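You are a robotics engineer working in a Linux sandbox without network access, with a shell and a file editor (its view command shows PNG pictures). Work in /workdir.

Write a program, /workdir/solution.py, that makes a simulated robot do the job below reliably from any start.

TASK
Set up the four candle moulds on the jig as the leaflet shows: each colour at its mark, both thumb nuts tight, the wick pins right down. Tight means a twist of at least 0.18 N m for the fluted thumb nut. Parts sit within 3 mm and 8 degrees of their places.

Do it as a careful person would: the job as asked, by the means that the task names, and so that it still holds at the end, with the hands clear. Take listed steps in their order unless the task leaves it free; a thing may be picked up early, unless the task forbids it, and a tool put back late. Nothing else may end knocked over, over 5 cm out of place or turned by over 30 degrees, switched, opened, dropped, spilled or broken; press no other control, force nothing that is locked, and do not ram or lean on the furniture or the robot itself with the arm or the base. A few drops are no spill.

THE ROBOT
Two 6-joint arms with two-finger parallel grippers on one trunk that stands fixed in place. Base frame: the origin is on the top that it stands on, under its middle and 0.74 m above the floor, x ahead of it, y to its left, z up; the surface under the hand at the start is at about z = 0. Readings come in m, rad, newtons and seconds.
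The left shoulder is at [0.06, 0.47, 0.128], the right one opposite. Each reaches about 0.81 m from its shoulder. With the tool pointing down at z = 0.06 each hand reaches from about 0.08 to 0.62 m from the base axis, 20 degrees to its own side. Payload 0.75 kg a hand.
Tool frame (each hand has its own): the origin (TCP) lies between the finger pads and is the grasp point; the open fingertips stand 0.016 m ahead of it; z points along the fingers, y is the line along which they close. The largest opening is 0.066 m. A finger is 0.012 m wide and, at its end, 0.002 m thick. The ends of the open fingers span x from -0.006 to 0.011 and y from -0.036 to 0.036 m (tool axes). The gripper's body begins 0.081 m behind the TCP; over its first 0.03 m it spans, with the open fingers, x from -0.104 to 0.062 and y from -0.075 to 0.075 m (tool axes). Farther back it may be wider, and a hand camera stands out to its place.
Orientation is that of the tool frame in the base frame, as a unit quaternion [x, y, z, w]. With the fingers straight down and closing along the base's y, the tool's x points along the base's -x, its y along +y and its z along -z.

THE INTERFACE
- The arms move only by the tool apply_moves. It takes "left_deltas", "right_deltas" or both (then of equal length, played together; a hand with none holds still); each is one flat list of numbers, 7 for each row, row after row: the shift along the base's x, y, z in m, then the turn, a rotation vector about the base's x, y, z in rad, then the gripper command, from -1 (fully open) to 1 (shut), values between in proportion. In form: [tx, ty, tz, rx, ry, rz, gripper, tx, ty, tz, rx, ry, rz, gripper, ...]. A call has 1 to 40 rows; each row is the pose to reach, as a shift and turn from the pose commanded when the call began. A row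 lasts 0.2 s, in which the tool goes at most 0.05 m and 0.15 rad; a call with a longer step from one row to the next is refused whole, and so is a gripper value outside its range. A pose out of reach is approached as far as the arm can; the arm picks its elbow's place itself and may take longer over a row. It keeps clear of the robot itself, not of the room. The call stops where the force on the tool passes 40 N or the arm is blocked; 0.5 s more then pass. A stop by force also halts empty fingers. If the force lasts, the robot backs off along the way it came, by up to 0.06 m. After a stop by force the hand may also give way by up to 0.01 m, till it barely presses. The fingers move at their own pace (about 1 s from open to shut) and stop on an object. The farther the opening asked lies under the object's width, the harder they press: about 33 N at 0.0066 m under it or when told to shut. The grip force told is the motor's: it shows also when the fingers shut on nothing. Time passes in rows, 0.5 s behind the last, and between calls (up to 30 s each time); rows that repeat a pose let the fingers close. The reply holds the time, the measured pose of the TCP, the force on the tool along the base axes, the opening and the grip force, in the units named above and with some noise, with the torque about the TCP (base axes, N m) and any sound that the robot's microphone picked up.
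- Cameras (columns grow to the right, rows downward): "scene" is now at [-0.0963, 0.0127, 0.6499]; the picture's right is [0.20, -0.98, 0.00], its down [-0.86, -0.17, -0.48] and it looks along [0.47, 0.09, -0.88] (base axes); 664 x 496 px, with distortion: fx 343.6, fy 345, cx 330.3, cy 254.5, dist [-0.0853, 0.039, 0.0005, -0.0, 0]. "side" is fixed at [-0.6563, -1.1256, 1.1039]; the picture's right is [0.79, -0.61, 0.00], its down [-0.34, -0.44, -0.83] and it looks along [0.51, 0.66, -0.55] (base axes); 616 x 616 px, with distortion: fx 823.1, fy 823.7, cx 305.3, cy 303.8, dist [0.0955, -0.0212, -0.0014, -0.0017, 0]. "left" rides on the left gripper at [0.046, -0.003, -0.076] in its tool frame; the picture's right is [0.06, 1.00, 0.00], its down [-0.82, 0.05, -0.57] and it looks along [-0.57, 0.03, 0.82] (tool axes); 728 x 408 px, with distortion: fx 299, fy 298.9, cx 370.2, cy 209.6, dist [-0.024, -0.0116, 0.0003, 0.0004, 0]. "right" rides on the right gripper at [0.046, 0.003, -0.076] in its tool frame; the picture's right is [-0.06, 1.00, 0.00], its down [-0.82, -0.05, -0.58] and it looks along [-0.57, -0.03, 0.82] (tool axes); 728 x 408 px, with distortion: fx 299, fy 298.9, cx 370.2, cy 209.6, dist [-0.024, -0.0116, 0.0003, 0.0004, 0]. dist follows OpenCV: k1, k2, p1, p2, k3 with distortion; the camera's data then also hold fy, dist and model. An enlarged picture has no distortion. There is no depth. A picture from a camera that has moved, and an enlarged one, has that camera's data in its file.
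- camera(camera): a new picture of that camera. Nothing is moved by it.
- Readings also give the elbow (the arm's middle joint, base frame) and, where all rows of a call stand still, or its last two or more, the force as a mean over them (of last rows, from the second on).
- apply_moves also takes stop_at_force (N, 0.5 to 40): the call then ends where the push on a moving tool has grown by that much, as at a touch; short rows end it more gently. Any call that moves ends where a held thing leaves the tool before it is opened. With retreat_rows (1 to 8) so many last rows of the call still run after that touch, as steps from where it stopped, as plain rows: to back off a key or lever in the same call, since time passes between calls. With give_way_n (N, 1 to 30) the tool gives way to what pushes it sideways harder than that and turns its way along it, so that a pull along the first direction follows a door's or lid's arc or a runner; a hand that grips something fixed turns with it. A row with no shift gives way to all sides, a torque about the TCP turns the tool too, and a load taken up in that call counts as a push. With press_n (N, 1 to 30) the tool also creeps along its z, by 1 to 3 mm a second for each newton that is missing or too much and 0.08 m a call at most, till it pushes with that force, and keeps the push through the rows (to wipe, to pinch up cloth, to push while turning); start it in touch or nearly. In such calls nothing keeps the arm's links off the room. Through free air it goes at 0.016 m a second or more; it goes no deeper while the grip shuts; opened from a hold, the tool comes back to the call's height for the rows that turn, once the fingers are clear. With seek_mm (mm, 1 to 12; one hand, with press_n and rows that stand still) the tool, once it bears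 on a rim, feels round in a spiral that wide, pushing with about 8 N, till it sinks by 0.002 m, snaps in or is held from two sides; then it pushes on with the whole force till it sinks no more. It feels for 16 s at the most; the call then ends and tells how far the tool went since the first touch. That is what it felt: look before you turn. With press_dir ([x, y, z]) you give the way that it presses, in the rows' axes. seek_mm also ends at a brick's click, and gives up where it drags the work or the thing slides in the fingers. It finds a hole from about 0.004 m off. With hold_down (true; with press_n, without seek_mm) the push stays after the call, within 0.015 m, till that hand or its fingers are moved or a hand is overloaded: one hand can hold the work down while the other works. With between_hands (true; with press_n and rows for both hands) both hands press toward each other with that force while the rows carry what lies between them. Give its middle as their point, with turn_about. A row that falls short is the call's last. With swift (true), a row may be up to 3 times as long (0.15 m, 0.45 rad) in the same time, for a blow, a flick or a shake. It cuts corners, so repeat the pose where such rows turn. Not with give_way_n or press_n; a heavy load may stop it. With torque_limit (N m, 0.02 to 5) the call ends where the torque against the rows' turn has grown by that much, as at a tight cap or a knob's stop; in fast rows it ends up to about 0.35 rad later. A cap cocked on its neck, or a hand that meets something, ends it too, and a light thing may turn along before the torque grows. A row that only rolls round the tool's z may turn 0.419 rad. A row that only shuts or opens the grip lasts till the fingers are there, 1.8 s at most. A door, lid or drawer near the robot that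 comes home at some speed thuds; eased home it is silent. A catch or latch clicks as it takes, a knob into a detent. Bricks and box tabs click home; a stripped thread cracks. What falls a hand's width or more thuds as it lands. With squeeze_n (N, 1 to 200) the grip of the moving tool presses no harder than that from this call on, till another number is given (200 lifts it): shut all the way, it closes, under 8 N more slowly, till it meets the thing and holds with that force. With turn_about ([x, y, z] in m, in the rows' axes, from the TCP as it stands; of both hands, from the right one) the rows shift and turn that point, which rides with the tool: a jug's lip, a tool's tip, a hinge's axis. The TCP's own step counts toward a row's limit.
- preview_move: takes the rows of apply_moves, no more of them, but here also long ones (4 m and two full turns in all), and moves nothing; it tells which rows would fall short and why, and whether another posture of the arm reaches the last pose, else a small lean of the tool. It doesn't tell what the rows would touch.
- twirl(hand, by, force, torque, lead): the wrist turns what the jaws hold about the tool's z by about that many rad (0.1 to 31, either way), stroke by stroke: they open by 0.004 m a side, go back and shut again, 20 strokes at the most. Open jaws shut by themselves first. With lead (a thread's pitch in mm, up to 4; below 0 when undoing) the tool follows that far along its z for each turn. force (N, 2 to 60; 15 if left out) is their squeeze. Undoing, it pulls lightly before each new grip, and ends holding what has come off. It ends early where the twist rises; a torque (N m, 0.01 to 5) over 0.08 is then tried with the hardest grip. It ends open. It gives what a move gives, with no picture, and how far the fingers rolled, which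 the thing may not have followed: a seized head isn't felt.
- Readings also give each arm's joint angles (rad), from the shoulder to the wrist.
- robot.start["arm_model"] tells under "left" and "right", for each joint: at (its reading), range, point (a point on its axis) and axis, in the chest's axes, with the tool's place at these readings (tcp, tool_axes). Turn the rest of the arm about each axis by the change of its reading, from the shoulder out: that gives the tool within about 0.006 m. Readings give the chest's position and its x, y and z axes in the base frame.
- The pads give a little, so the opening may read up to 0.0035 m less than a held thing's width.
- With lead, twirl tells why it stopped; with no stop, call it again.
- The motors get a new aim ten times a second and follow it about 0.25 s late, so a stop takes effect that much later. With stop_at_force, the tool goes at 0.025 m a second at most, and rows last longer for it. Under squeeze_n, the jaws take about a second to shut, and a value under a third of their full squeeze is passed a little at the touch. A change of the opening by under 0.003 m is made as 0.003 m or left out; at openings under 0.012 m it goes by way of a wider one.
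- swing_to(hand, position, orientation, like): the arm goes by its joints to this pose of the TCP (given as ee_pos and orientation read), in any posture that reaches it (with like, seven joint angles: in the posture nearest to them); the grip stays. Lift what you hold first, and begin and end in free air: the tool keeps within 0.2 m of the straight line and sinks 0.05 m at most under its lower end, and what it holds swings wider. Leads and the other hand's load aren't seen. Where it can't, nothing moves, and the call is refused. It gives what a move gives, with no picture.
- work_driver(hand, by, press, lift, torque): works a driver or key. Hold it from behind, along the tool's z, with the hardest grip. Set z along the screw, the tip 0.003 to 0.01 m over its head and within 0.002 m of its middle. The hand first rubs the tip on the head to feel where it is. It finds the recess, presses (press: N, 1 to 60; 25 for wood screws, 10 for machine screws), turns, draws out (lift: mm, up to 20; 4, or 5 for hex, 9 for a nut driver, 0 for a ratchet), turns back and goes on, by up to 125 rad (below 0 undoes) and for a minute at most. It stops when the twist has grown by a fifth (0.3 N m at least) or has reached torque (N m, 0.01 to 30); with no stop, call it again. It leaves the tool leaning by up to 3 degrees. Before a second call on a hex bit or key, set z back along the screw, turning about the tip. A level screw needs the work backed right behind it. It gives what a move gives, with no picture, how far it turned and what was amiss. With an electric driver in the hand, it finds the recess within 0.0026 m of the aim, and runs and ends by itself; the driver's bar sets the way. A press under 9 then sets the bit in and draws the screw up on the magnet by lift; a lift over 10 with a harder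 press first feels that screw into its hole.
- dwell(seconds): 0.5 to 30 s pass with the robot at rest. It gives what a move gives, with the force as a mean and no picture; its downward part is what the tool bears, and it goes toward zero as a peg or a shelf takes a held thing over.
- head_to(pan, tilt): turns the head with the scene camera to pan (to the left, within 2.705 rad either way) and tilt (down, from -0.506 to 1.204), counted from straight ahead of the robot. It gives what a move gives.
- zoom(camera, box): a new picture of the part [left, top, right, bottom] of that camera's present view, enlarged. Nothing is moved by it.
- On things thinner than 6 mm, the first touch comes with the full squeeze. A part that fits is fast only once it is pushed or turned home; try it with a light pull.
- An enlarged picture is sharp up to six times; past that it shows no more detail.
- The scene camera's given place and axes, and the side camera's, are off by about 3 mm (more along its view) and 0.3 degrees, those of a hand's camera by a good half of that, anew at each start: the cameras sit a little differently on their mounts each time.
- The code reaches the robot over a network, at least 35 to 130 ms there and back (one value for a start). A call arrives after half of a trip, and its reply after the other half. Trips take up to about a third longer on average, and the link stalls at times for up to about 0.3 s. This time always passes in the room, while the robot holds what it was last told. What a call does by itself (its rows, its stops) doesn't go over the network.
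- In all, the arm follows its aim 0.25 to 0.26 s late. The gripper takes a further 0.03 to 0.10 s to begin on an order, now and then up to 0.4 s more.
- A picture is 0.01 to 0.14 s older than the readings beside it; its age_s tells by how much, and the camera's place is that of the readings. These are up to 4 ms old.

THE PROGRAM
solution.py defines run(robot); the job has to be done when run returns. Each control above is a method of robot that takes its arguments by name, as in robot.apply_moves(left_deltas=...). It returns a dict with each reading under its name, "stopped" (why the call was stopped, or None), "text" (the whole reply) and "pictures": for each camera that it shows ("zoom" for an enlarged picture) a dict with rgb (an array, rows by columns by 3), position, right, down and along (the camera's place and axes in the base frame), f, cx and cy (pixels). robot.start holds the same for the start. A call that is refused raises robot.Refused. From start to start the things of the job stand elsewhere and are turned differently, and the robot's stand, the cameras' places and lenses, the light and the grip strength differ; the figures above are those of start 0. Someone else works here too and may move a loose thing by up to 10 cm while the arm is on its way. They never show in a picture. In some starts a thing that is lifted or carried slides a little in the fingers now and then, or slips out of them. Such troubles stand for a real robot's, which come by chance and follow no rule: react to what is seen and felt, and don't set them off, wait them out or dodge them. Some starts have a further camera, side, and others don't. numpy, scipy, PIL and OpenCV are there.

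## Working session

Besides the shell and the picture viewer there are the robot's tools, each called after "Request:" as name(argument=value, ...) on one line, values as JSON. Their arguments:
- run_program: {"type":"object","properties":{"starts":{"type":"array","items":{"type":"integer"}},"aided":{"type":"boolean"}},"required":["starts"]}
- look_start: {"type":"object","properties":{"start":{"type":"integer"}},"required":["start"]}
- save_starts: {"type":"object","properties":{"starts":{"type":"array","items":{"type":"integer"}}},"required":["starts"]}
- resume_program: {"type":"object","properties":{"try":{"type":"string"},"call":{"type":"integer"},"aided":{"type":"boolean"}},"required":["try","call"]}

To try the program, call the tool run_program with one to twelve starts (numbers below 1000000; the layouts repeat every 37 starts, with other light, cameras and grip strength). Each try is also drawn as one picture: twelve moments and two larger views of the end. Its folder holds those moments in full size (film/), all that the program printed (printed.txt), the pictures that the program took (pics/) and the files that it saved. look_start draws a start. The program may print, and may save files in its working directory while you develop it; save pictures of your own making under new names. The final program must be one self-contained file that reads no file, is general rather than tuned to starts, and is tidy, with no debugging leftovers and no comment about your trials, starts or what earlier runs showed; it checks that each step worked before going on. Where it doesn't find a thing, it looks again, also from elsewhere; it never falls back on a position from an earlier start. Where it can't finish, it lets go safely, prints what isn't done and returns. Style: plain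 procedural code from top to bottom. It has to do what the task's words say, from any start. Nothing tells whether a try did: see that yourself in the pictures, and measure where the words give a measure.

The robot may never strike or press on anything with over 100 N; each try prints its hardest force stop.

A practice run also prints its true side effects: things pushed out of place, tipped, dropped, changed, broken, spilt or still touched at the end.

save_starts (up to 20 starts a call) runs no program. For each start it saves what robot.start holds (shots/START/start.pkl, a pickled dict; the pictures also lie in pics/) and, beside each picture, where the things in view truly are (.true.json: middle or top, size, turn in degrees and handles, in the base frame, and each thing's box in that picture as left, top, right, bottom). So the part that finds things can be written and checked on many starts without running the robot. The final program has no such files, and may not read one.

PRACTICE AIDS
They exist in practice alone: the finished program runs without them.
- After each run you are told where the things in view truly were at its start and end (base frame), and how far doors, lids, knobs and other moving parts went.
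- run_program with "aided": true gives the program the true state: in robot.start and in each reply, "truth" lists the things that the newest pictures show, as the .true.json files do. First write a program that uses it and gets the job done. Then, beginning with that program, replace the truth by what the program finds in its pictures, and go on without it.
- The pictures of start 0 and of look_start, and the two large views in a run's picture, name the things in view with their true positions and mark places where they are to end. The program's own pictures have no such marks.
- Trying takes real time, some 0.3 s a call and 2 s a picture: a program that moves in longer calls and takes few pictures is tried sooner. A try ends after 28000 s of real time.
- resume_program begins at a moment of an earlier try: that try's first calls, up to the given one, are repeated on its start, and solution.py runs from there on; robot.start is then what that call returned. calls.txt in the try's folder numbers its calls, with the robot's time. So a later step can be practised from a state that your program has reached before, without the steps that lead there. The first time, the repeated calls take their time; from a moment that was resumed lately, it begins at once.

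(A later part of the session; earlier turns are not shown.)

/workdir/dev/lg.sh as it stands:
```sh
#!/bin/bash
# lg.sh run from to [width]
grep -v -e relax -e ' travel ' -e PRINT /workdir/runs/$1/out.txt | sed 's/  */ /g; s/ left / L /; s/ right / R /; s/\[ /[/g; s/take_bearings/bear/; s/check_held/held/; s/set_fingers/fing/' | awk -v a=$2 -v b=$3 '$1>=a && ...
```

Request:
run_program(starts=[37,38,39,40,43,46,47,49,50,54,55,56])

```text
start 37: the program ran to its end; ended at 1279 s after 974 calls; force stops 0; side effects: none; picture: runs/022_start37/film.png
truly, at the start (base frame, m): round mould seal middle [0.285, -0.281, 0.004], turned 40.0 degrees; round mould tube middle [0.304, 0.281, 0.035], turned -120.0 degrees; round centring cap middle [0.062, 0.192, 0.012], turned 61.0 degrees; wick pin middle [0.376, -0.201, 0.058], turned -90.0 degrees; square mould seal middle [0.468, -0.245, 0.004], turned -125.0 degrees; square mould tube middle [0.388, 0.373, 0.035], turned -93.0 degrees; square centring cap middle [0.149, -0.009, 0.012], turned -102.0 degrees; wick pin middle [0.376, -0.241, 0.058], turned -90.0 degrees; hexagonal mould seal middle [0.477, 0.457, 0.004], turned -72.0 degrees; hexagonal mould tube middle [0.117, 0.323, 0.035], turned -162.0 degrees; hexagonal centring cap middle [0.15, -0.26, 0.012], turned 178.0 degrees; wick pin middle [0.376, -0.281, 0.058], turned -90.0 degrees; octagonal mould seal middle [0.234, 0.487, 0.004], turned 46.0 degrees; octagonal mould tube middle [0.131, 0.086, 0.035], turned 87.0 degrees; octagonal centring cap middle [0.473, -0.366, 0.012], turned -22.0 degrees; wick pin middle [0.376, -0.321, 0.058], turned -90.0 degrees
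truly, at the end (base frame, m): round mould seal middle [0.24, 0.178, 0.02], turned 89.0 degrees; round mould tube middle [0.239, 0.178, 0.059], turned -134.0 degrees; round centring cap middle [0.24, 0.177, 0.1], turned 91.0 degrees; wick pin middle [0.24, 0.177, 0.076], turned -52.0 degrees; square mould seal middle [0.24, 0.088, 0.02], turned -91.0 degrees; square mould tube middle [0.24, 0.088, 0.059], turned 180.0 degrees; square centring cap middle [0.24, 0.088, 0.099], turned 0.0 degrees; wick pin middle [0.24, -0.077, 0.076], turned -16.0 degrees; hexagonal mould seal middle [0.24, 0.012, 0.02], turned -149.0 degrees; hexagonal mould tube middle [0.24, 0.012, 0.059], turned -30.0 degrees; hexagonal centring cap middle [0.24, 0.013, 0.1], turned 150.0 degrees; wick pin middle [0.24, 0.013, 0.076], turned -45.0 degrees; octagonal mould seal middle [0.24, -0.078, 0.02], turned -135.0 degrees; octagonal mould tube middle [0.24, -0.078, 0.059], turned 90.0 degrees; octagonal centring cap middle [0.24, -0.077, 0.099], turned 0.0 degrees; wick pin middle [0.241, 0.088, 0.076], turned -30.0 degrees
974 All four moulds are set up.
t 1278

start 38: the program ran to its end; ended at 1526 s after 1147 calls; force stops 0; side effects: none; picture: runs/022_start38/film.png
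truly, at the start (base frame, m): round mould seal middle [0.517, -0.282, 0.004], turned -128.0 degrees; round mould tube middle [0.389, 0.366, 0.035], turned -16.0 degrees; round centring cap middle [0.498, -0.017, 0.012], turned -85.0 degrees; wick pin middle [0.426, -0.251, 0.058], turned -90.0 degrees; square mould seal middle [0.395, -0.494, 0.004], turned -173.0 degrees; square mould tube middle [0.123, 0.147, 0.035], turned -132.0 degrees; square centring cap middle [0.514, 0.26, 0.012], turned -93.0 degrees; wick pin middle [0.426, -0.291, 0.058], turned -90.0 degrees; hexagonal mould seal middle [0.41, 0.461, 0.004], turned 109.0 degrees; hexagonal mould tube middle [0.118, -0.043, 0.035], turned 11.0 degrees; hexagonal centring cap middle [0.196, -0.21, 0.012], turned -100.0 degrees; wick pin middle [0.426, -0.331, 0.058], turned -90.0 degrees; octagonal mould seal middle [0.426, 0.279, 0.004], turned 119.0 degrees; octagonal mould tube middle [0.409, 0.141, 0.035], turned -54.0 degrees; octagonal centring cap middle [0.493, -0.126, 0.012], turned -4.0 degrees; wick pin middle [0.426, -0.371, 0.058], turned -90.0 degrees
truly, at the end (base frame, m): round mould seal middle [0.29, 0.128, 0.02], turned -81.0 degrees; round mould tube middle [0.29, 0.128, 0.059], turned -76.0 degrees; round centring cap middle [0.29, 0.128, 0.099], turned -40.0 degrees; wick pin middle [0.291, -0.037, 0.076], turned 134.0 degrees; square mould seal middle [0.29, 0.038, 0.02], turned -90.0 degrees; square mould tube middle [0.29, 0.038, 0.059], turned 180.0 degrees; square centring cap middle [0.291, 0.037, 0.099], turned -180.0 degrees; wick pin middle [0.291, -0.128, 0.076], turned -31.0 degrees; hexagonal mould seal middle [0.29, -0.038, 0.02], turned 29.0 degrees; hexagonal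 mould tube middle [0.29, -0.038, 0.059], turned -30.0 degrees; hexagonal centring cap middle [0.29, -0.038, 0.099], turned -90.0 degrees; wick pin middle [0.291, 0.038, 0.076], turned -30.0 degrees; octagonal mould seal middle [0.29, -0.128, 0.02], turned 45.0 degrees; octagonal mould tube middle [0.29, -0.128, 0.059], turned -90.0 degrees; octagonal centring cap middle [0.291, -0.128, 0.1], turned -45.0 degrees; wick pin middle [0.29, 0.128, 0.076], turned 155.0 degrees
546 Trouble: the right arm was stopped: stopped in row 1 (right hand): the held thing left the tool; the commanded
547 Trouble: the nut has slipped out of the fingers.
1147 All four moulds are set up.
t 1524

start 39: the program ran to its end; ended at 1209 s after 1001 calls; force stops 0; side effects: none; picture: runs/022_start39/film.png
truly, at the start (base frame, m): round mould seal middle [0.361, -0.532, 0.004], turned -24.0 degrees; round mould tube middle [0.609, 0.191, 0.035], turned -161.0 degrees; round centring cap middle [0.407, 0.041, 0.012], turned -162.0 degrees; wick pin middle [0.426, -0.351, 0.058], turned -90.0 degrees; square mould seal middle [0.028, -0.26, 0.004], turned -39.0 degrees; square mould tube middle [0.453, 0.335, 0.035], turned -19.0 degrees; square centring cap middle [0.172, 0.065, 0.012], turned -135.0 degrees; wick pin middle [0.426, -0.391, 0.058], turned -90.0 degrees; hexagonal mould seal middle [0.309, 0.171, 0.004], turned 32.0 degrees; hexagonal mould tube middle [0.492, 0.173, 0.035], turned -125.0 degrees; hexagonal centring cap middle [0.133, -0.177, 0.012], turned 40.0 degrees; wick pin middle [0.426, -0.431, 0.058], turned -90.0 degrees; octagonal mould seal middle [0.135, -0.07, 0.004], turned -79.0 degrees; octagonal mould tube middle [0.406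, 0.15, 0.035], turned -75.0 degrees; octagonal centring cap middle [0.521, -0.304, 0.012], turned -8.0 degrees; wick pin middle [0.426, -0.471, 0.058], turned -90.0 degrees
truly, at the end (base frame, m): round mould seal middle [0.29, 0.028, 0.02], turned -45.0 degrees; round mould tube middle [0.29, 0.027, 0.059], turned 167.0 degrees; round centring cap middle [0.29, 0.028, 0.1], turned -175.0 degrees; wick pin middle [0.29, -0.228, 0.076], turned -29.0 degrees; square mould seal middle [0.29, -0.062, 0.02], turned -91.0 degrees; square mould tube middle [0.29, -0.062, 0.059], turned -91.0 degrees; square centring cap middle [0.29, -0.061, 0.099], turned -90.0 degrees; wick pin middle [0.289, -0.137, 0.076], turned -59.0 degrees; hexagonal mould seal middle [0.29, -0.138, 0.02], turned 30.0 degrees; hexagonal mould tube middle [0.29, -0.138, 0.059], turned 150.0 degrees; hexagonal centring cap middle [0.29, -0.138, 0.099], turned 31.0 degrees; wick pin middle [0.29, -0.061, 0.076], turned -45.0 degrees; octagonal mould seal middle [0.29, -0.229, 0.02], turned -90.0 degrees; octagonal mould tube middle [0.29, -0.228, 0.059], turned -135.0 degrees; octagonal centring cap middle [0.29, -0.228, 0.099], turned -135.0 degrees; wick pin middle [0.29, 0.028, 0.076], turned -29.0 degrees
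1001 All four moulds are set up.
t 1208

start 40: the program ran to its end; ended at 1254 s after 983 calls; force stops 0; side effects: none; picture: runs/022_start40/film.png
truly, at the start (base frame, m): round mould seal middle [0.036, -0.121, 0.004], turned 133.0 degrees; round mould tube middle [0.169, 0.166, 0.035], turned -93.0 degrees; round centring cap middle [0.457, 0.027, 0.012], turned 57.0 degrees; wick pin middle [0.376, -0.301, 0.058], turned -90.0 degrees; square mould seal middle [0.284, -0.299, 0.004], turned -4.0 degrees; square mould tube middle [0.24, 0.213, 0.035], turned 95.0 degrees; square centring cap middle [0.396, 0.162, 0.012], turned -136.0 degrees; wick pin middle [0.376, -0.341, 0.058], turned -90.0 degrees; hexagonal mould seal middle [0.565, 0.335, 0.004], turned 26.0 degrees; hexagonal mould tube middle [0.2, 0.294, 0.035], turned -173.0 degrees; hexagonal centring cap middle [0.426, -0.488, 0.012], turned -97.0 degrees; wick pin middle [0.376, -0.381, 0.058], turned -90.0 degrees; octagonal mould seal middle [0.401, 0.249, 0.004], turned -139.0 degrees; octagonal mould tube middle [0.29, 0.389, 0.035], turned 147.0 degrees; octagonal centring cap middle [0.449, -0.138, 0.012], turned -138.0 degrees; wick pin middle [0.376, -0.421, 0.058], turned -90.0 degrees
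truly, at the end (base frame, m): round mould seal middle [0.241, 0.078, 0.02], turned 158.0 degrees; round mould tube middle [0.24, 0.077, 0.059], turned -95.0 degrees; round centring cap middle [0.241, 0.077, 0.1], turned -172.0 degrees; wick pin middle [0.24, 0.077, 0.076], turned 138.0 degrees; square mould seal middle [0.24, -0.012, 0.02], turned -179.0 degrees; square mould tube middle [0.24, -0.012, 0.059], turned 90.0 degrees; square centring cap middle [0.241, -0.013, 0.099], turned -180.0 degrees; wick pin middle [0.24, -0.178, 0.076], turned -15.0 degrees; hexagonal mould seal middle [0.24, -0.089, 0.02], turned -30.0 degrees; hexagonal mould tube middle [0.24, -0.088, 0.059], turned 90.0 degrees; hexagonal centring cap middle [0.24, -0.088, 0.099], turned -30.0 degrees; wick pin middle [0.24, -0.087, 0.076], turned -47.0 degrees; octagonal mould seal middle [0.239, -0.178, 0.02], turned -180.0 degrees; octagonal mould tube middle [0.24, -0.178, 0.059], turned 90.0 degrees; octagonal centring cap middle [0.24, -0.178, 0.1], turned -180.0 degrees; wick pin middle [0.241, -0.013, 0.076], turned -45.0 degrees
530 Trouble: the right arm was stopped: stopped in row 1 (right hand): the held thing left the tool; the commanded
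531 Trouble: the nut has slipped out of the fingers.
983 All four moulds are set up.
t 1252

start 43: the program ran to its end; ended at 1214 s after 958 calls; force stops 0; side effects: none; picture: runs/022_start43/film.png
truly, at the start (base frame, m): round mould seal middle [0.075, 0.129, 0.004], turned 0.0 degrees; round mould tube middle [0.236, 0.646, 0.035], turned 8.0 degrees; round centring cap middle [0.439, 0.688, 0.012], turned -94.0 degrees; wick pin middle [0.426, -0.051, 0.058], turned -90.0 degrees; square mould seal middle [0.227, -0.092, 0.004], turned -40.0 degrees; square mould tube middle [0.489, 0.552, 0.035], turned 145.0 degrees; square centring cap middle [0.208, 0.412, 0.012], turned -176.0 degrees; wick pin middle [0.426, -0.091, 0.058], turned -90.0 degrees; hexagonal mould seal middle [0.269, 0.517, 0.004], turned 72.0 degrees; hexagonal mould tube middle [0.487, 0.17, 0.035], turned 68.0 degrees; hexagonal centring cap middle [0.263, -0.209, 0.012], turned 115.0 degrees; wick pin middle [0.426, -0.131, 0.058], turned -90.0 degrees; octagonal mould seal middle [0.104, 0.278, 0.004], turned 48.0 degrees; octagonal mould tube middle [0.403, 0.289, 0.035], turned 173.0 degrees; octagonal centring cap middle [0.559, -0.104, 0.012], turned 134.0 degrees; wick pin middle [0.426, -0.171, 0.058], turned -90.0 degrees
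truly, at the end (base frame, m): round mould seal middle [0.29, 0.328, 0.02], turned -1.0 degrees; round mould tube middle [0.29, 0.328, 0.059], turned -98.0 degrees; round centring cap middle [0.29, 0.327, 0.1], turned -169.0 degrees; wick pin middle [0.29, 0.327, 0.076], turned -104.0 degrees; square mould seal middle [0.29, 0.238, 0.02], turned 180.0 degrees; square mould tube middle [0.29, 0.238, 0.059], turned 0.0 degrees; square centring cap middle [0.291, 0.237, 0.099], turned 90.0 degrees; wick pin middle [0.291, 0.237, 0.076], turned -134.0 degrees; hexagonal mould seal middle [0.29, 0.162, 0.02], turned 150.0 degrees; hexagonal mould tube middle [0.29, 0.162, 0.059], turned 90.0 degrees; hexagonal centring cap middle [0.29, 0.162, 0.1], turned -150.0 degrees; wick pin middle [0.29, 0.073, 0.076], turned -45.0 degrees; octagonal mould seal middle [0.29, 0.072, 0.02], turned 180.0 degrees; octagonal mould tube middle [0.29, 0.072, 0.059], turned 90.0 degrees; octagonal centring cap middle [0.29, 0.073, 0.099], turned 135.0 degrees; wick pin middle [0.29, 0.163, 0.076], turned -135.0 degrees
958 All four moulds are set up.
t 1213

start 46: the program ran to its end; ended at 1333 s after 1088 calls; force stops 0; side effects: none; picture: runs/022_start46/film.png
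truly, at the start (base frame, m): round mould seal middle [0.5, -0.255, 0.004], turned -141.0 degrees; round mould tube middle [0.394, 0.039, 0.035], turned -101.0 degrees; round centring cap middle [0.144, -0.087, 0.012], turned 28.0 degrees; wick pin middle [0.426, -0.351, 0.058], turned -90.0 degrees; square mould seal middle [0.235, -0.409, 0.004], turned 16.0 degrees; square mould tube middle [0.379, 0.129, 0.035], turned 156.0 degrees; square centring cap middle [0.392, 0.271, 0.012], turned -57.0 degrees; wick pin middle [0.426, -0.391, 0.058], turned -90.0 degrees; hexagonal mould seal middle [0.184, 0.322, 0.004], turned -142.0 degrees; hexagonal mould tube middle [0.388, -0.043, 0.035], turned 114.0 degrees; hexagonal centring cap middle [0.166, -0.179, 0.012], turned -109.0 degrees; wick pin middle [0.426, -0.431, 0.058], turned -90.0 degrees; octagonal mould seal middle [0.144, 0.202, 0.004], turned 57.0 degrees; octagonal mould tube middle [0.13, 0.028, 0.035], turned -114.0 degrees; octagonal centring cap middle [0.184, -0.26, 0.012], turned 141.0 degrees; wick pin middle [0.426, -0.471, 0.058], turned -90.0 degrees
truly, at the end (base frame, m): round mould seal middle [0.289, 0.028, 0.02], turned -135.0 degrees; round mould tube middle [0.291, 0.028, 0.059], turned -117.0 degrees; round centring cap middle [0.291, 0.028, 0.099], turned 41.0 degrees; wick pin middle [0.29, -0.228, 0.076], turned -15.0 degrees; square mould seal middle [0.29, -0.062, 0.02], turned 0.0 degrees; square mould tube middle [0.29, -0.062, 0.059], turned 90.0 degrees; square centring cap middle [0.291, -0.062, 0.099], turned 90.0 degrees; wick pin middle [0.29, -0.138, 0.076], turned -60.0 degrees; hexagonal mould seal middle [0.29, -0.138, 0.02], turned -30.0 degrees; hexagonal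 mould tube middle [0.29, -0.138, 0.059], turned -91.0 degrees; hexagonal centring cap middle [0.289, -0.139, 0.1], turned -91.0 degrees; wick pin middle [0.291, -0.061, 0.076], turned -45.0 degrees; octagonal mould seal middle [0.29, -0.228, 0.02], turned 134.0 degrees; octagonal mould tube middle [0.29, -0.228, 0.059], turned -90.0 degrees; octagonal centring cap middle [0.291, -0.228, 0.099], turned 134.0 degrees; wick pin middle [0.29, 0.028, 0.076], turned -31.0 degrees
535 Trouble: the right arm was stopped: stopped in row 9 (right hand): the held thing left the tool; the commanded
536 Trouble: the nut has slipped out of the fingers.
1088 All four moulds are set up.
t 1332

start 47: the program ran to its end; ended at 1341 s after 1025 calls; force stops 0; side effects: none; picture: runs/022_start47/film.png
truly, at the start (base frame, m): round mould seal middle [0.11, -0.061, 0.004], turned 161.0 degrees; round mould tube middle [0.513, 0.143, 0.035], turned 95.0 degrees; round centring cap middle [0.153, 0.598, 0.012], turned 4.0 degrees; wick pin middle [0.426, -0.051, 0.058], turned -90.0 degrees; square mould seal middle [0.528, -0.243, 0.004], turned -164.0 degrees; square mould tube middle [0.529, 0.508, 0.035], turned -147.0 degrees; square centring cap middle [0.491, 0.375, 0.012], turned -168.0 degrees; wick pin middle [0.426, -0.091, 0.058], turned -90.0 degrees; hexagonal mould seal middle [0.306, 0.673, 0.004], turned 117.0 degrees; hexagonal mould tube middle [0.382, 0.525, 0.035], turned 41.0 degrees; hexagonal centring cap middle [0.238, -0.087, 0.012], turned 179.0 degrees; wick pin middle [0.426, -0.131, 0.058], turned -90.0 degrees; octagonal mould seal middle [0.325, 0.42, 0.004], turned -164.0 degrees; octagonal mould tube middle [0.405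, 0.344, 0.035], turned 37.0 degrees; octagonal centring cap middle [0.151, 0.083, 0.012], turned 18.0 degrees; wick pin middle [0.426, -0.171, 0.058], turned -90.0 degrees
truly, at the end (base frame, m): round mould seal middle [0.291, 0.328, 0.02], turned 111.0 degrees; round mould tube middle [0.29, 0.328, 0.059], turned -159.0 degrees; round centring cap middle [0.291, 0.328, 0.1], turned -117.0 degrees; wick pin middle [0.291, 0.327, 0.076], turned -105.0 degrees; square mould seal middle [0.29, 0.238, 0.02], turned 0.0 degrees; square mould tube middle [0.291, 0.238, 0.059], turned 0.0 degrees; square centring cap middle [0.291, 0.237, 0.099], turned -180.0 degrees; wick pin middle [0.291, 0.237, 0.076], turned -134.0 degrees; hexagonal mould seal middle [0.29, 0.162, 0.02], turned 30.0 degrees; hexagonal mould tube middle [0.29, 0.162, 0.059], turned -30.0 degrees; hexagonal centring cap middle [0.29, 0.163, 0.099], turned -150.0 degrees; wick pin middle [0.29, 0.163, 0.076], turned 30.0 degrees; octagonal mould seal middle [0.29, 0.072, 0.02], turned -90.0 degrees; octagonal mould tube middle [0.29, 0.072, 0.059], turned -45.0 degrees; octagonal centring cap middle [0.29, 0.072, 0.1], turned 45.0 degrees; wick pin middle [0.291, 0.073, 0.076], turned -43.0 degrees
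97 Trouble: the left arm was stopped: stopped in row 14 (left hand): the held thing left the tool; the commanded 
98 Trouble: the purple seal has slipped out of the fingers.
192 Trouble: the teal seal is not where it was.
1025 All four moulds are set up.
t 1340

start 49: the program ran to its end; ended at 1367 s after 1013 calls; force stops 0; side effects: none; picture: runs/022_start49/film.png
truly, at the start (base frame, m): round mould seal middle [0.303, -0.402, 0.004], turned 79.0 degrees; round mould tube middle [0.455, 0.118, 0.035], turned 139.0 degrees; round centring cap middle [0.568, 0.323, 0.012], turned 9.0 degrees; wick pin middle [0.426, -0.251, 0.058], turned -90.0 degrees; square mould seal middle [0.155, -0.323, 0.004], turned 45.0 degrees; square mould tube middle [0.345, 0.382, 0.035], turned 107.0 degrees; square centring cap middle [0.366, 0.13, 0.012], turned -1.0 degrees; wick pin middle [0.426, -0.291, 0.058], turned -90.0 degrees; hexagonal mould seal middle [0.127, 0.025, 0.004], turned 20.0 degrees; hexagonal mould tube middle [0.08, 0.261, 0.035], turned -119.0 degrees; hexagonal centring cap middle [0.319, -0.236, 0.012], turned -21.0 degrees; wick pin middle [0.426, -0.331, 0.058], turned -90.0 degrees; octagonal mould seal middle [0.172, 0.218, 0.004], turned -150.0 degrees; octagonal mould tube middle [0.52, 0.016, 0.035], turned 150.0 degrees; octagonal centring cap middle [0.569, -0.355, 0.012], turned 178.0 degrees; wick pin middle [0.426, -0.371, 0.058], turned -90.0 degrees
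truly, at the end (base frame, m): round mould seal middle [0.29, 0.127, 0.02], turned 123.0 degrees; round mould tube middle [0.29, 0.129, 0.059], turned 123.0 degrees; round centring cap middle [0.291, 0.128, 0.1], turned -35.0 degrees; wick pin middle [0.291, -0.127, 0.076], turned -30.0 degrees; square mould seal middle [0.29, 0.038, 0.02], turned 0.0 degrees; square mould tube middle [0.29, 0.038, 0.059], turned 0.0 degrees; square centring cap middle [0.291, 0.038, 0.099], turned 90.0 degrees; wick pin middle [0.29, -0.037, 0.076], turned -45.0 degrees; hexagonal mould seal middle [0.29, -0.038, 0.02], turned 30.0 degrees; hexagonal mould tube middle [0.29, -0.038, 0.059], turned -90.0 degrees; hexagonal centring cap middle [0.29, -0.038, 0.099], turned -30.0 degrees; wick pin middle [0.291, 0.039, 0.076], turned -46.0 degrees; octagonal mould seal middle [0.29, -0.128, 0.02], turned -180.0 degrees; octagonal mould tube middle [0.29, -0.128, 0.059], turned 90.0 degrees; octagonal centring cap middle [0.29, -0.127, 0.1], turned -135.0 degrees; wick pin middle [0.29, 0.128, 0.076], turned 152.0 degrees
1013 All four moulds are set up.
t 1365

start 50: the program ran to its end; ended at 1306 s after 985 calls; force stops 0; side effects: none; picture: runs/022_start50/film.png
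truly, at the start (base frame, m): round mould seal middle [0.307, -0.25, 0.004], turned 156.0 degrees; round mould tube middle [0.16, 0.171, 0.035], turned -151.0 degrees; round centring cap middle [0.429, 0.525, 0.012], turned 105.0 degrees; wick pin middle [0.376, -0.101, 0.058], turned -90.0 degrees; square mould seal middle [0.019, 0.105, 0.004], turned -167.0 degrees; square mould tube middle [0.174, 0.335, 0.019], turned -55.0 degrees; square centring cap middle [0.349, 0.501, 0.012], turned -151.0 degrees; wick pin middle [0.376, -0.141, 0.058], turned -90.0 degrees; hexagonal mould seal middle [0.238, 0.406, 0.004], turned 19.0 degrees; hexagonal mould tube middle [0.129, 0.292, 0.035], turned 108.0 degrees; hexagonal centring cap middle [0.139, -0.213, 0.012], turned -91.0 degrees; wick pin middle [0.376, -0.181, 0.058], turned -90.0 degrees; octagonal mould seal middle [0.44, 0.297, 0.004], turned 60.0 degrees; octagonal mould tube middle [0.35, 0.428, 0.035], turned 10.0 degrees; octagonal centring cap middle [0.247, -0.132, 0.012], turned 120.0 degrees; wick pin middle [0.376, -0.221, 0.058], turned -90.0 degrees
truly, at the end (base frame, m): round mould seal middle [0.24, 0.277, 0.02], turned -120.0 degrees; round mould tube middle [0.24, 0.277, 0.059], turned -135.0 degrees; round centring cap middle [0.241, 0.277, 0.1], turned 61.0 degrees; wick pin middle [0.241, 0.278, 0.076], turned -56.0 degrees; square mould seal middle [0.24, 0.188, 0.02], turned 90.0 degrees; square mould tube middle [0.24, 0.188, 0.059], turned 0.0 degrees; square centring cap middle [0.241, 0.188, 0.099], turned 90.0 degrees; wick pin middle [0.24, 0.022, 0.076], turned -45.0 degrees; hexagonal mould seal middle [0.24, 0.112, 0.02], turned 89.0 degrees; hexagonal mould tube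 middle [0.24, 0.112, 0.059], turned 150.0 degrees; hexagonal centring cap middle [0.24, 0.111, 0.1], turned 30.0 degrees; wick pin middle [0.24, 0.112, 0.076], turned -150.0 degrees; octagonal mould seal middle [0.24, 0.022, 0.02], turned -137.0 degrees; octagonal mould tube middle [0.24, 0.022, 0.059], turned -90.0 degrees; octagonal centring cap middle [0.24, 0.022, 0.099], turned 135.0 degrees; wick pin middle [0.241, 0.187, 0.076], turned -44.0 degrees
985 All four moulds are set up.
t 1305

start 54: the program ran to its end; ended at 1309 s after 995 calls; force stops 0; side effects: none; picture: runs/022_start54/film.png
truly, at the start (base frame, m): round mould seal middle [0.363, -0.428, 0.004], turned -149.0 degrees; round mould tube middle [0.509, 0.168, 0.035], turned 157.0 degrees; round centring cap middle [0.127, 0.171, 0.012], turned -91.0 degrees; wick pin middle [0.426, -0.251, 0.058], turned -90.0 degrees; square mould seal middle [0.272, -0.234, 0.004], turned -17.0 degrees; square mould tube middle [0.581, 0.343, 0.035], turned -161.0 degrees; square centring cap middle [0.202, -0.098, 0.012], turned 136.0 degrees; wick pin middle [0.426, -0.291, 0.058], turned -90.0 degrees; hexagonal mould seal middle [0.323, 0.516, 0.004], turned -66.0 degrees; hexagonal mould tube middle [0.455, 0.084, 0.035], turned 135.0 degrees; hexagonal centring cap middle [0.111, -0.32, 0.012], turned 157.0 degrees; wick pin middle [0.426, -0.331, 0.058], turned -90.0 degrees; octagonal mould seal middle [0.258, 0.242, 0.004], turned 167.0 degrees; octagonal mould tube middle [0.417, 0.372, 0.035], turned 91.0 degrees; octagonal centring cap middle [0.571, -0.271, 0.012], turned -152.0 degrees; wick pin middle [0.426, -0.371, 0.058], turned -90.0 degrees
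truly, at the end (base frame, m): round mould seal middle [0.291, 0.129, 0.02], turned -102.0 degrees; round mould tube middle [0.291, 0.128, 0.059], turned -98.0 degrees; round centring cap middle [0.291, 0.127, 0.1], turned -76.0 degrees; wick pin middle [0.291, -0.128, 0.076], turned -30.0 degrees; square mould seal middle [0.29, 0.038, 0.02], turned 0.0 degrees; square mould tube middle [0.29, 0.038, 0.059], turned 90.0 degrees; square centring cap middle [0.291, 0.038, 0.099], turned 180.0 degrees; wick pin middle [0.29, -0.037, 0.076], turned -45.0 degrees; hexagonal mould seal middle [0.29, -0.038, 0.02], turned -151.0 degrees; hexagonal mould tube middle [0.29, -0.038, 0.059], turned 149.0 degrees; hexagonal centring cap middle [0.29, -0.038, 0.099], turned 29.0 degrees; wick pin middle [0.291, 0.039, 0.076], turned -30.0 degrees; octagonal mould seal middle [0.29, -0.128, 0.02], turned 135.0 degrees; octagonal mould tube middle [0.29, -0.128, 0.059], turned -180.0 degrees; octagonal centring cap middle [0.29, -0.128, 0.099], turned 45.0 degrees; wick pin middle [0.291, 0.128, 0.076], turned -30.0 degrees
30 Trouble: the teal seal is not where it was.
995 All four moulds are set up.
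t 1308

start 55: the program ran to its end; ended at 2103 s after 1359 calls; force stops 1, the hardest at 40 N; side effects: none; picture: runs/022_start55/film.png
truly, at the start (base frame, m): round mould seal middle [0.375, -0.177, 0.004], turned -122.0 degrees; round mould tube middle [0.452, 0.024, 0.035], turned -79.0 degrees; round centring cap middle [0.041, 0.255, 0.012], turned -172.0 degrees; wick pin middle [0.376, -0.251, 0.058], turned -90.0 degrees; square mould seal middle [0.551, -0.321, 0.004], turned 157.0 degrees; square mould tube middle [0.409, 0.142, 0.035], turned -105.0 degrees; square centring cap middle [0.126, 0.077, 0.012], turned -4.0 degrees; wick pin middle [0.376, -0.291, 0.058], turned -90.0 degrees; hexagonal mould seal middle [0.278, 0.305, 0.004], turned -61.0 degrees; hexagonal mould tube middle [0.36, 0.368, 0.035], turned 84.0 degrees; hexagonal centring cap middle [0.468, -0.274, 0.012], turned 142.0 degrees; wick pin middle [0.376, -0.331, 0.058], turned -90.0 degrees; octagonal mould seal middle [0.556, 0.293, 0.004], turned -13.0 degrees; octagonal mould tube middle [0.21, 0.43, 0.035], turned 87.0 degrees; octagonal centring cap middle [0.127, -0.08, 0.012], turned -150.0 degrees; wick pin middle [0.376, -0.371, 0.058], turned -90.0 degrees
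truly, at the end (base frame, m): round mould seal middle [0.24, 0.128, 0.02], turned 36.0 degrees; round mould tube middle [0.24, 0.128, 0.059], turned -77.0 degrees; round centring cap middle [0.241, 0.127, 0.099], turned -142.0 degrees; wick pin middle [0.376, -0.251, 0.058], turned -90.0 degrees; square mould seal middle [0.24, 0.038, 0.02], turned -90.0 degrees; square mould tube middle [0.24, 0.038, 0.059], turned 179.0 degrees; square centring cap middle [0.241, 0.037, 0.099], turned -1.0 degrees; wick pin middle [0.376, -0.291, 0.058], turned -90.0 degrees; hexagonal mould seal middle [0.24, -0.039, 0.02], turned -90.0 degrees; hexagonal mould tube middle [0.24, -0.038, 0.059], turned 30.0 degrees; hexagonal centring cap middle [0.24, -0.038, 0.1], turned -150.0 degrees; wick pin middle [0.376, -0.331, 0.058], turned -90.0 degrees; octagonal mould seal middle [0.241, -0.128, 0.02], turned -179.0 degrees; octagonal mould tube middle [0.24, -0.128, 0.059], turned 135.0 degrees; octagonal centring cap middle [0.24, -0.127, 0.099], turned 180.0 degrees; wick pin middle [0.376, -0.371, 0.058], turned -90.0 degrees
31 Trouble: the teal seal is not where it was.
644 Trouble: the left arm was stopped: stopped in row 10 (left hand): the force on the tool passed its limit at 40
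770 Trouble: the nut is not to be found.
878 Trouble: the nut is not to be found.
1149 Trouble: the nut is not to be found.
1274 Trouble: the nut is not to be found.
1359 TimeoutError('dev limit')
t 2103

start 56: the program ran to its end; ended at 1505 s after 1166 calls; force stops 0; side effects: none; picture: runs/022_start56/film.png
truly, at the start (base frame, m): round mould seal middle [0.256, -0.387, 0.004], turned 135.0 degrees; round mould tube middle [0.246, 0.244, 0.035], turned -165.0 degrees; round centring cap middle [0.41, 0.306, 0.012], turned 113.0 degrees; wick pin middle [0.426, -0.251, 0.058], turned -90.0 degrees; square mould seal middle [0.173, -0.034, 0.004], turned 124.0 degrees; square mould tube middle [0.381, 0.406, 0.035], turned 10.0 degrees; square centring cap middle [0.572, 0.367, 0.012], turned -93.0 degrees; wick pin middle [0.426, -0.291, 0.058], turned -90.0 degrees; hexagonal mould seal middle [0.481, 0.174, 0.004], turned 130.0 degrees; hexagonal mould tube middle [0.329, 0.309, 0.035], turned 34.0 degrees; hexagonal centring cap middle [0.239, -0.295, 0.012], turned 85.0 degrees; wick pin middle [0.426, -0.331, 0.058], turned -90.0 degrees; octagonal mould seal middle [0.226, 0.397, 0.004], turned -176.0 degrees; octagonal mould tube middle [0.118, 0.04, 0.035], turned 172.0 degrees; octagonal centring cap middle [0.137, -0.202, 0.012], turned -150.0 degrees; wick pin middle [0.426, -0.371, 0.058], turned -90.0 degrees
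truly, at the end (base frame, m): round mould seal middle [0.291, 0.128, 0.02], turned -54.0 degrees; round mould tube middle [0.29, 0.128, 0.059], turned 179.0 degrees; round centring cap middle [0.29, 0.128, 0.1], turned 98.0 degrees; wick pin middle [0.29, -0.038, 0.076], turned 135.0 degrees; square mould seal middle [0.29, 0.038, 0.02], turned 180.0 degrees; square mould tube middle [0.29, 0.038, 0.059], turned -90.0 degrees; square centring cap middle [0.29, 0.039, 0.099], turned 180.0 degrees; wick pin middle [0.291, -0.127, 0.076], turned -30.0 degrees; hexagonal mould seal middle [0.29, -0.039, 0.02], turned 30.0 degrees; hexagonal mould tube middle [0.29, -0.038, 0.059], turned -30.0 degrees; hexagonal centring cap middle [0.29, -0.038, 0.099], turned 90.0 degrees; wick pin middle [0.291, 0.039, 0.076], turned -30.0 degrees; octagonal mould seal middle [0.29, -0.128, 0.02], turned 45.0 degrees; octagonal mould tube middle [0.29, -0.128, 0.059], turned -180.0 degrees; octagonal centring cap middle [0.29, -0.127, 0.1], turned 180.0 degrees; wick pin middle [0.291, 0.127, 0.076], turned 166.0 degrees
37 Trouble: the left arm was stopped: stopped in row 9 (left hand): the held thing left the tool; the commanded p
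38 Trouble: the teal seal has slipped out of the fingers.
751 Trouble: the right arm was stopped: stopped in row 1 (right hand): the held thing left the tool; the commanded
752 Trouble: the nut has slipped out of the fingers.
1166 All four moulds are set up.
t 1504
```

```bash
cd /workdir/dev; bash lg.sh 022_start55 615 720 190
```

```text
615 852 bear R 0.81 [0.8 0.3 1.0 -0.0 0.3 0. ]
615 852 look_down_on [257.84 -61.2 101. ] ('right', array([316.9, -27.2, 265.1]))
616 852 fit_anyhow nut 0.05 point [257.8 -61.2 101. ] [249.0 -66.9 94.1 ] lean 80.3 low 79.1
616 852 examine nut [187.39 133.5 5. ] None
644 889 look_down_on raised Trouble('the L arm was stopped: stopped in row 10 (left hand): the force on the tool passed its limit at 40 N (the readings are from after the stop); the commande
644 889 examine raised Trouble('the L arm was stopped: stopped in row 10 (left hand): the force on the tool passed its limit at 40 N (the readings are from after the stop); the commanded pos
644 889 hunt raised Trouble('the L arm was stopped: stopped in row 10 (left hand): the force on the tool passed its limit at 40 N (the readings are from after the stop); the commanded pose i
644 889 TROUBLE Trouble('the L arm was stopped: stopped in row 10 (left hand): the force on the tool passed its limit at 40 N (the readings are from after the stop); the commanded pose is no
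646 890 regain_command L True [-0.1 -1.03 -0.0 0.0 -0. -0.4]
659 900 survey missing ['nut']
673 913 bear R 0.83 [-0.5 0.0 -0.1 -0.0 -0.1 0.0]
673 913 look_down_on [240.16 -39.3 113. ] ('right', array([272.1, -90.6, 263.5]))
679 928 bear L 0.89 [-0.8 -0.5 0.4 -0.0 -0.0 0.0]
679 928 look_down_on [240.16 -39.3 113. ] ('left', array([240.9, 68.2, 249.8 ]))
680 928 fit_anyhow nut 0.20 point [240.1 -39.3 113. ] [244.4 -37.5 103.0] lean 166.5 low 92.1
680 928 examine nut [307.39 -46.4 5. ] None
682 936 bear L 0.86 [0.6 0.6 -0.6 -0.0 0.1 0.0]
682 936 look_down_on [324.64 98.3 0. ] ('left', array([379.9, 192.6, 264.4]))
684 941 bear L 0.85 [-1.1 0.2 0.6 0.0 -0.3 -0.1 ]
684 941 look_down_on [246.79 -16.6 98. ] ('left', array([212.3, 41.6, 264.5]))
690 954 bear R 0.85 [-0.3 -0.1 -1.5 0.2 -0.2 0.0]
690 954 look_down_on [246.79 -16.6 98. ] ('right', array([190.2, -120.5, 246.9]))
691 954 fit_anyhow nut 0.29 point [246.7 -16.6 98. ] [250.4 -27.2 91.7] lean 47.9 low 79.1
691 954 examine nut [172.39 -133.4 5. ] None
693 960 bear R 0.89 [0.3 0.0 1.2 -0.0 0.0 -0.0]
693 960 look_down_on [269.89 -33.9 98. ] ('right', array([238.5, -92.1, 265.4]))
696 966 bear R 0.87 [0.8 -0.0 0.0 -0.0 0.2 -0.1 ]
696 966 look_down_on [269.89 -33.9 98. ] ('right', array([373.1, -93. , 248.6]))
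697 966 fit_anyhow nut 0.40 point [269.8 -33.9 98. ] [251.6 -37.5 86.3] lean 118.2 low 69.6
697 966 examine nut [208.39 -160.4 5. ] None
699 973 bear R 0.85 [-0.3 0.3 -0.9 -0.1 -0.0 0.0]
699 973 look_down_on [324.15 -101.6 0. ] ('right', array([377.2, -194.1, 264.7]))
701 979 bear R 0.85 [-0.6 -0.5 0.0 0.2 -0.1 -0. ]
701 979 look_down_on [261.13 -56.9 98. ] ('right', array([203.1, -91.1 , 264.8]))
705 989 bear R 0.81 [0.5 0.2 1.2 -0.0 0.1 0.0]
705 989 look_down_on [261.13 -56.9 98. ] ('right', array([321.2, -24.4, 265.8]))
706 989 fit_anyhow nut 0.16 point [261.1 -56.9 98. ] [244.4 -49.8 99.7] lean 104.3 low 83.4
706 989 examine nut [196.39 19.5 5. ] None
708 995 bear R 0.81 [-0.3 0.3 0.2 -0.1 -0.0 0.0]
708 995 look_down_on [262.8 -51.45 41. ] ('right', array([283.1, -38.9, 275.0]))
713 1007 bear R 0.88 [0.6 -0.6 -2.4 0.2 -0.1 0.1]
713 1007 look_down_on [262.8 -51.45 41. ] ('right', array([40.7, -182.3, 225.8 ]))
715 1011 bear R 0.88 [-0.6 -0.3 1.1 -0.0 0.0 -0.3 ]
715 1011 look_down_on [293.48 -89.7 101. ] ('right', array([237.2, -122.1, 264.8]))
719 1020 bear R 0.84 [1.1 0.3 1.0 0.0 0.1 0.0]
719 1020 look_down_on [293.48 -89.7 101. ] ('right', array([353.1, -57.1, 265.5]))
720 1020 fit_anyhow nut 0.00 point [293.4 -89.7 101. ] [282.5 -101.5 108.1] lean 74.4 low 93.2
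720 1020 examine nut [244.39 -28.4 5. ] None
```

```bash
cd /workdir/dev; echo 38; bash lg.sh 022_start38 533 547 170; echo 40; bash lg.sh 022_start40 517 531 170; echo 46; bash lg.sh 022_start46 522 536 170; echo 56; bash lg.sh 022_start56 738 752 170; grep -h "has slipped" ../runs/0{19,20,21,22}_start*/printed.txt | sed 's/^[0-9]* //' | sort | uniq -c
```

```text
38
535 707 survey missing []
535 707 ===== nut -> R nut right 0.22 tilt -0.0 cant 0.0 head 41.9 40.8 at [477.0 -192.2 0. ] to [292.9 -86.7 111. ]
538 716 measure R nut 0.82/1 arm [0.8 0.2 0.7 -0.0 0.1 -0.0] part [476.3 -192.3 -0.0] -49.6 0.1
539 717 glide R moved [-1.15 0.3 -36.9] off [-1.0 -0.2 -0.6 0.0 0.1 0.1] F [0.5, 0.4, 4.5] w 40.3
540 717 measure R nut 0.73/1 arm [0.0 0.0 -0.5 -0.0 0.0 0. ] part [476.4 -192.3 -0.1] -50.9 0.1
541 719 glide R moved [2.06 0.3 -18.1] off [1.0 0.1 -0.5 -0.0 -0.1 -0.2 ] F [2.4, 1.7, 4.5] w 40.3
543 721 fing R 0.00 w 28.6 N 22.8 moved [0.0 0.0 0.0 0.0 -0.0 0. ]
545 722 held R 0.87/1 change [0.1 -0.1 0.1 0.3 -0.3 -0.1] foot [2.7 -0.1 18.6] axis [0.3 0.3 -57.3 ]
546 723 bring_over raised Trouble('the R arm was stopped: stopped in row 1 (right hand): the held thing L the tool; the commanded pose is now the measured one')
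546 723 TROUBLE Trouble('the R arm was stopped: stopped in row 1 (right hand): the held thing L the tool; the commanded pose is now the measured one')
547 723 held raised Trouble('the nut has slipped out of the fingers')
40
519 644 survey missing []
519 644 ===== nut -> L nut R 1.49 tilt 8.0 cant 0.0 head -115.5 40.8 at [435.3 -231.5 0. ] to [240.5 36.3 111. ]
522 655 measure R nut 0.90/1 arm [-0. 0.9 0.3 -0.0 0.0 -0.0] part [435.3 -231.3 0.4 ] 150.0 0.0
523 656 glide R moved [-2.34 -5.5 -33.4] off [-0.0 -0.3 0.3 0.1 0.0 -0.0] F [1.4, 1.5, 5.1] w 40.4
524 656 measure R nut 0.88/1 arm [-0.0 -0.0 -0.2 -0.0 0.0 -0. ] part [435.6 -231.3 0.4] 149.3 0.0
525 658 glide R moved [0.18 -3.2 -18.9 ] off [1.2 -1.2 0.2 0.0 -0.0 0.1] F [2.4, 1.5, 5.0] w 40.4
527 660 fing R 0.00 w 28.5 N 22.0 moved [-0.4 -0.0 -0.8 -0.0 0.0 -0.2 ]
529 660 held R 0.79/1 change [0.0 -0.0 -0.1 -0.0 -0.2 -0.1] foot [3.6 -0.0 19.0] axis [-7.7 -0.0 -56.7]
530 662 bring_over raised Trouble('the R arm was stopped: stopped in row 1 (right hand): the held thing L the tool; the commanded pose is now the measured one')
530 662 TROUBLE Trouble('the R arm was stopped: stopped in row 1 (right hand): the held thing L the tool; the commanded pose is now the measured one')
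531 662 held raised Trouble('the nut has slipped out of the fingers')
46
524 630 survey missing []
524 630 ===== nut -> L nut R 0.57 tilt 8.0 cant 0.0 head 57.4 40.8 at [490.3 -153.4 0. ] to [287.7 -16.7 111. ]
527 638 measure R nut 0.83/1 arm [0.9 0. 0.7 -0.0 0.1 0.0] part [489.9 -152.9 0.2] -31.2 0.1
528 640 glide R moved [1.39 4.6 -34.1] off [2.3 0.0 -0.2 0.0 -0.0 -0.2 ] F [4.0, 3.2, 4.8] w 41.0
529 640 measure R nut 0.85/1 arm [-0.0 0.0 -0.1 -0.0 0.0 -0. ] part [489.9 -153.0 0.1] -30.3 0.1
530 641 glide R moved [-2.18 1.5 -19.4] off [-1.2 -0.5 -0.6 -0.0 0.2 -0.0] F [3.4, 2.9, 4.4] w 41.0
532 643 fing R 0.00 w 28.1 N 33.1 moved [0.1 -0.5 -1.1 0.0 -0.0 -0.0]
534 644 held R 0.82/1 change [0.1 -0.0 -0.2 0.5 -0.4 0.3] foot [1.3 -0.0 18.0] axis [-7.3 0.4 -56.8]
535 647 HEARD thud
535 647 bring_over raised Trouble('the R arm was stopped: stopped in row 9 (right hand): the held thing L the tool; the commanded pose is now the measured one')
535 647 TROUBLE Trouble('the R arm was stopped: stopped in row 9 (right hand): the held thing L the tool; the commanded pose is now the measured one')
536 647 held raised Trouble('the nut has slipped out of the fingers')
56
741 925 measure R nut 0.94/1 arm [-0.0 0.6 -0.0 -0.1 -0.1 0.2] part [489.4 -288.4 0.2] -138.8 0.2
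742 926 glide R moved [-7.94 11.2 -32.0] off [-0.4 3.2 -0.4 -0.2 -0.1 0.3] F [4.1, -0.2, 4.1] w 40.9
743 926 measure R nut 0.93/1 arm [-0.0 -0.0 -0.5 -0.0 0.0 0.0] part [489.3 -288.3 0.3] -140.0 0.2
744 928 glide R moved [-5.18 5.9 -18.3] off [0.1 2.5 0.0 -0.1 0.2 0.2] F [3.5, -0.2, 4.1] w 40.9
745 928 glide R moved [2.71 -6.1 11.5] off [0.2 -0.5 2.4 -0.0 -0.4 0.0] F [-2.3, -0.1, -6.4] w 40.9
746 930 glide R moved [-4. 4.28 -12.6 ] off [-1.1 0.6 -0.9 -0.0 -0.0 0.1] F [2.3, -1.0, 3.9] w 40.9
748 932 fing R 0.00 w 28.3 N 33.1 moved [-0.5 -0.3 0.1 0.0 0.2 0.0]
750 932 held R 0.86/1 change [-1.3 -0.0 3.4 -0.3 2.0 0.7 ] foot [-5.0 -0.0 22.6] axis [21.5 -0.0 -53.1 ]
751 934 bring_over raised Trouble('the R arm was stopped: stopped in row 1 (right hand): the held thing L the tool; the commanded pose is now the measured one')
751 934 TROUBLE Trouble('the R arm was stopped: stopped in row 1 (right hand): the held thing L the tool; the commanded pose is now the measured one')
752 934 held raised Trouble('the nut has slipped out of the fingers')
      2 Trouble: the bar has slipped out of the fingers.
     14 Trouble: the nut has slipped out of the fingers.
      2 Trouble: the pin has slipped out of the fingers.
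      3 Trouble: the pink seal has slipped out of the fingers.
      2 Trouble: the purple seal has slipped out of the fingers.
      1 Trouble: the purple tube has slipped out of the fingers.
      1 Trouble: the teal seal has slipped out of the fingers.
      2 Trouble: the yellow cap has slipped out of the fingers.
```

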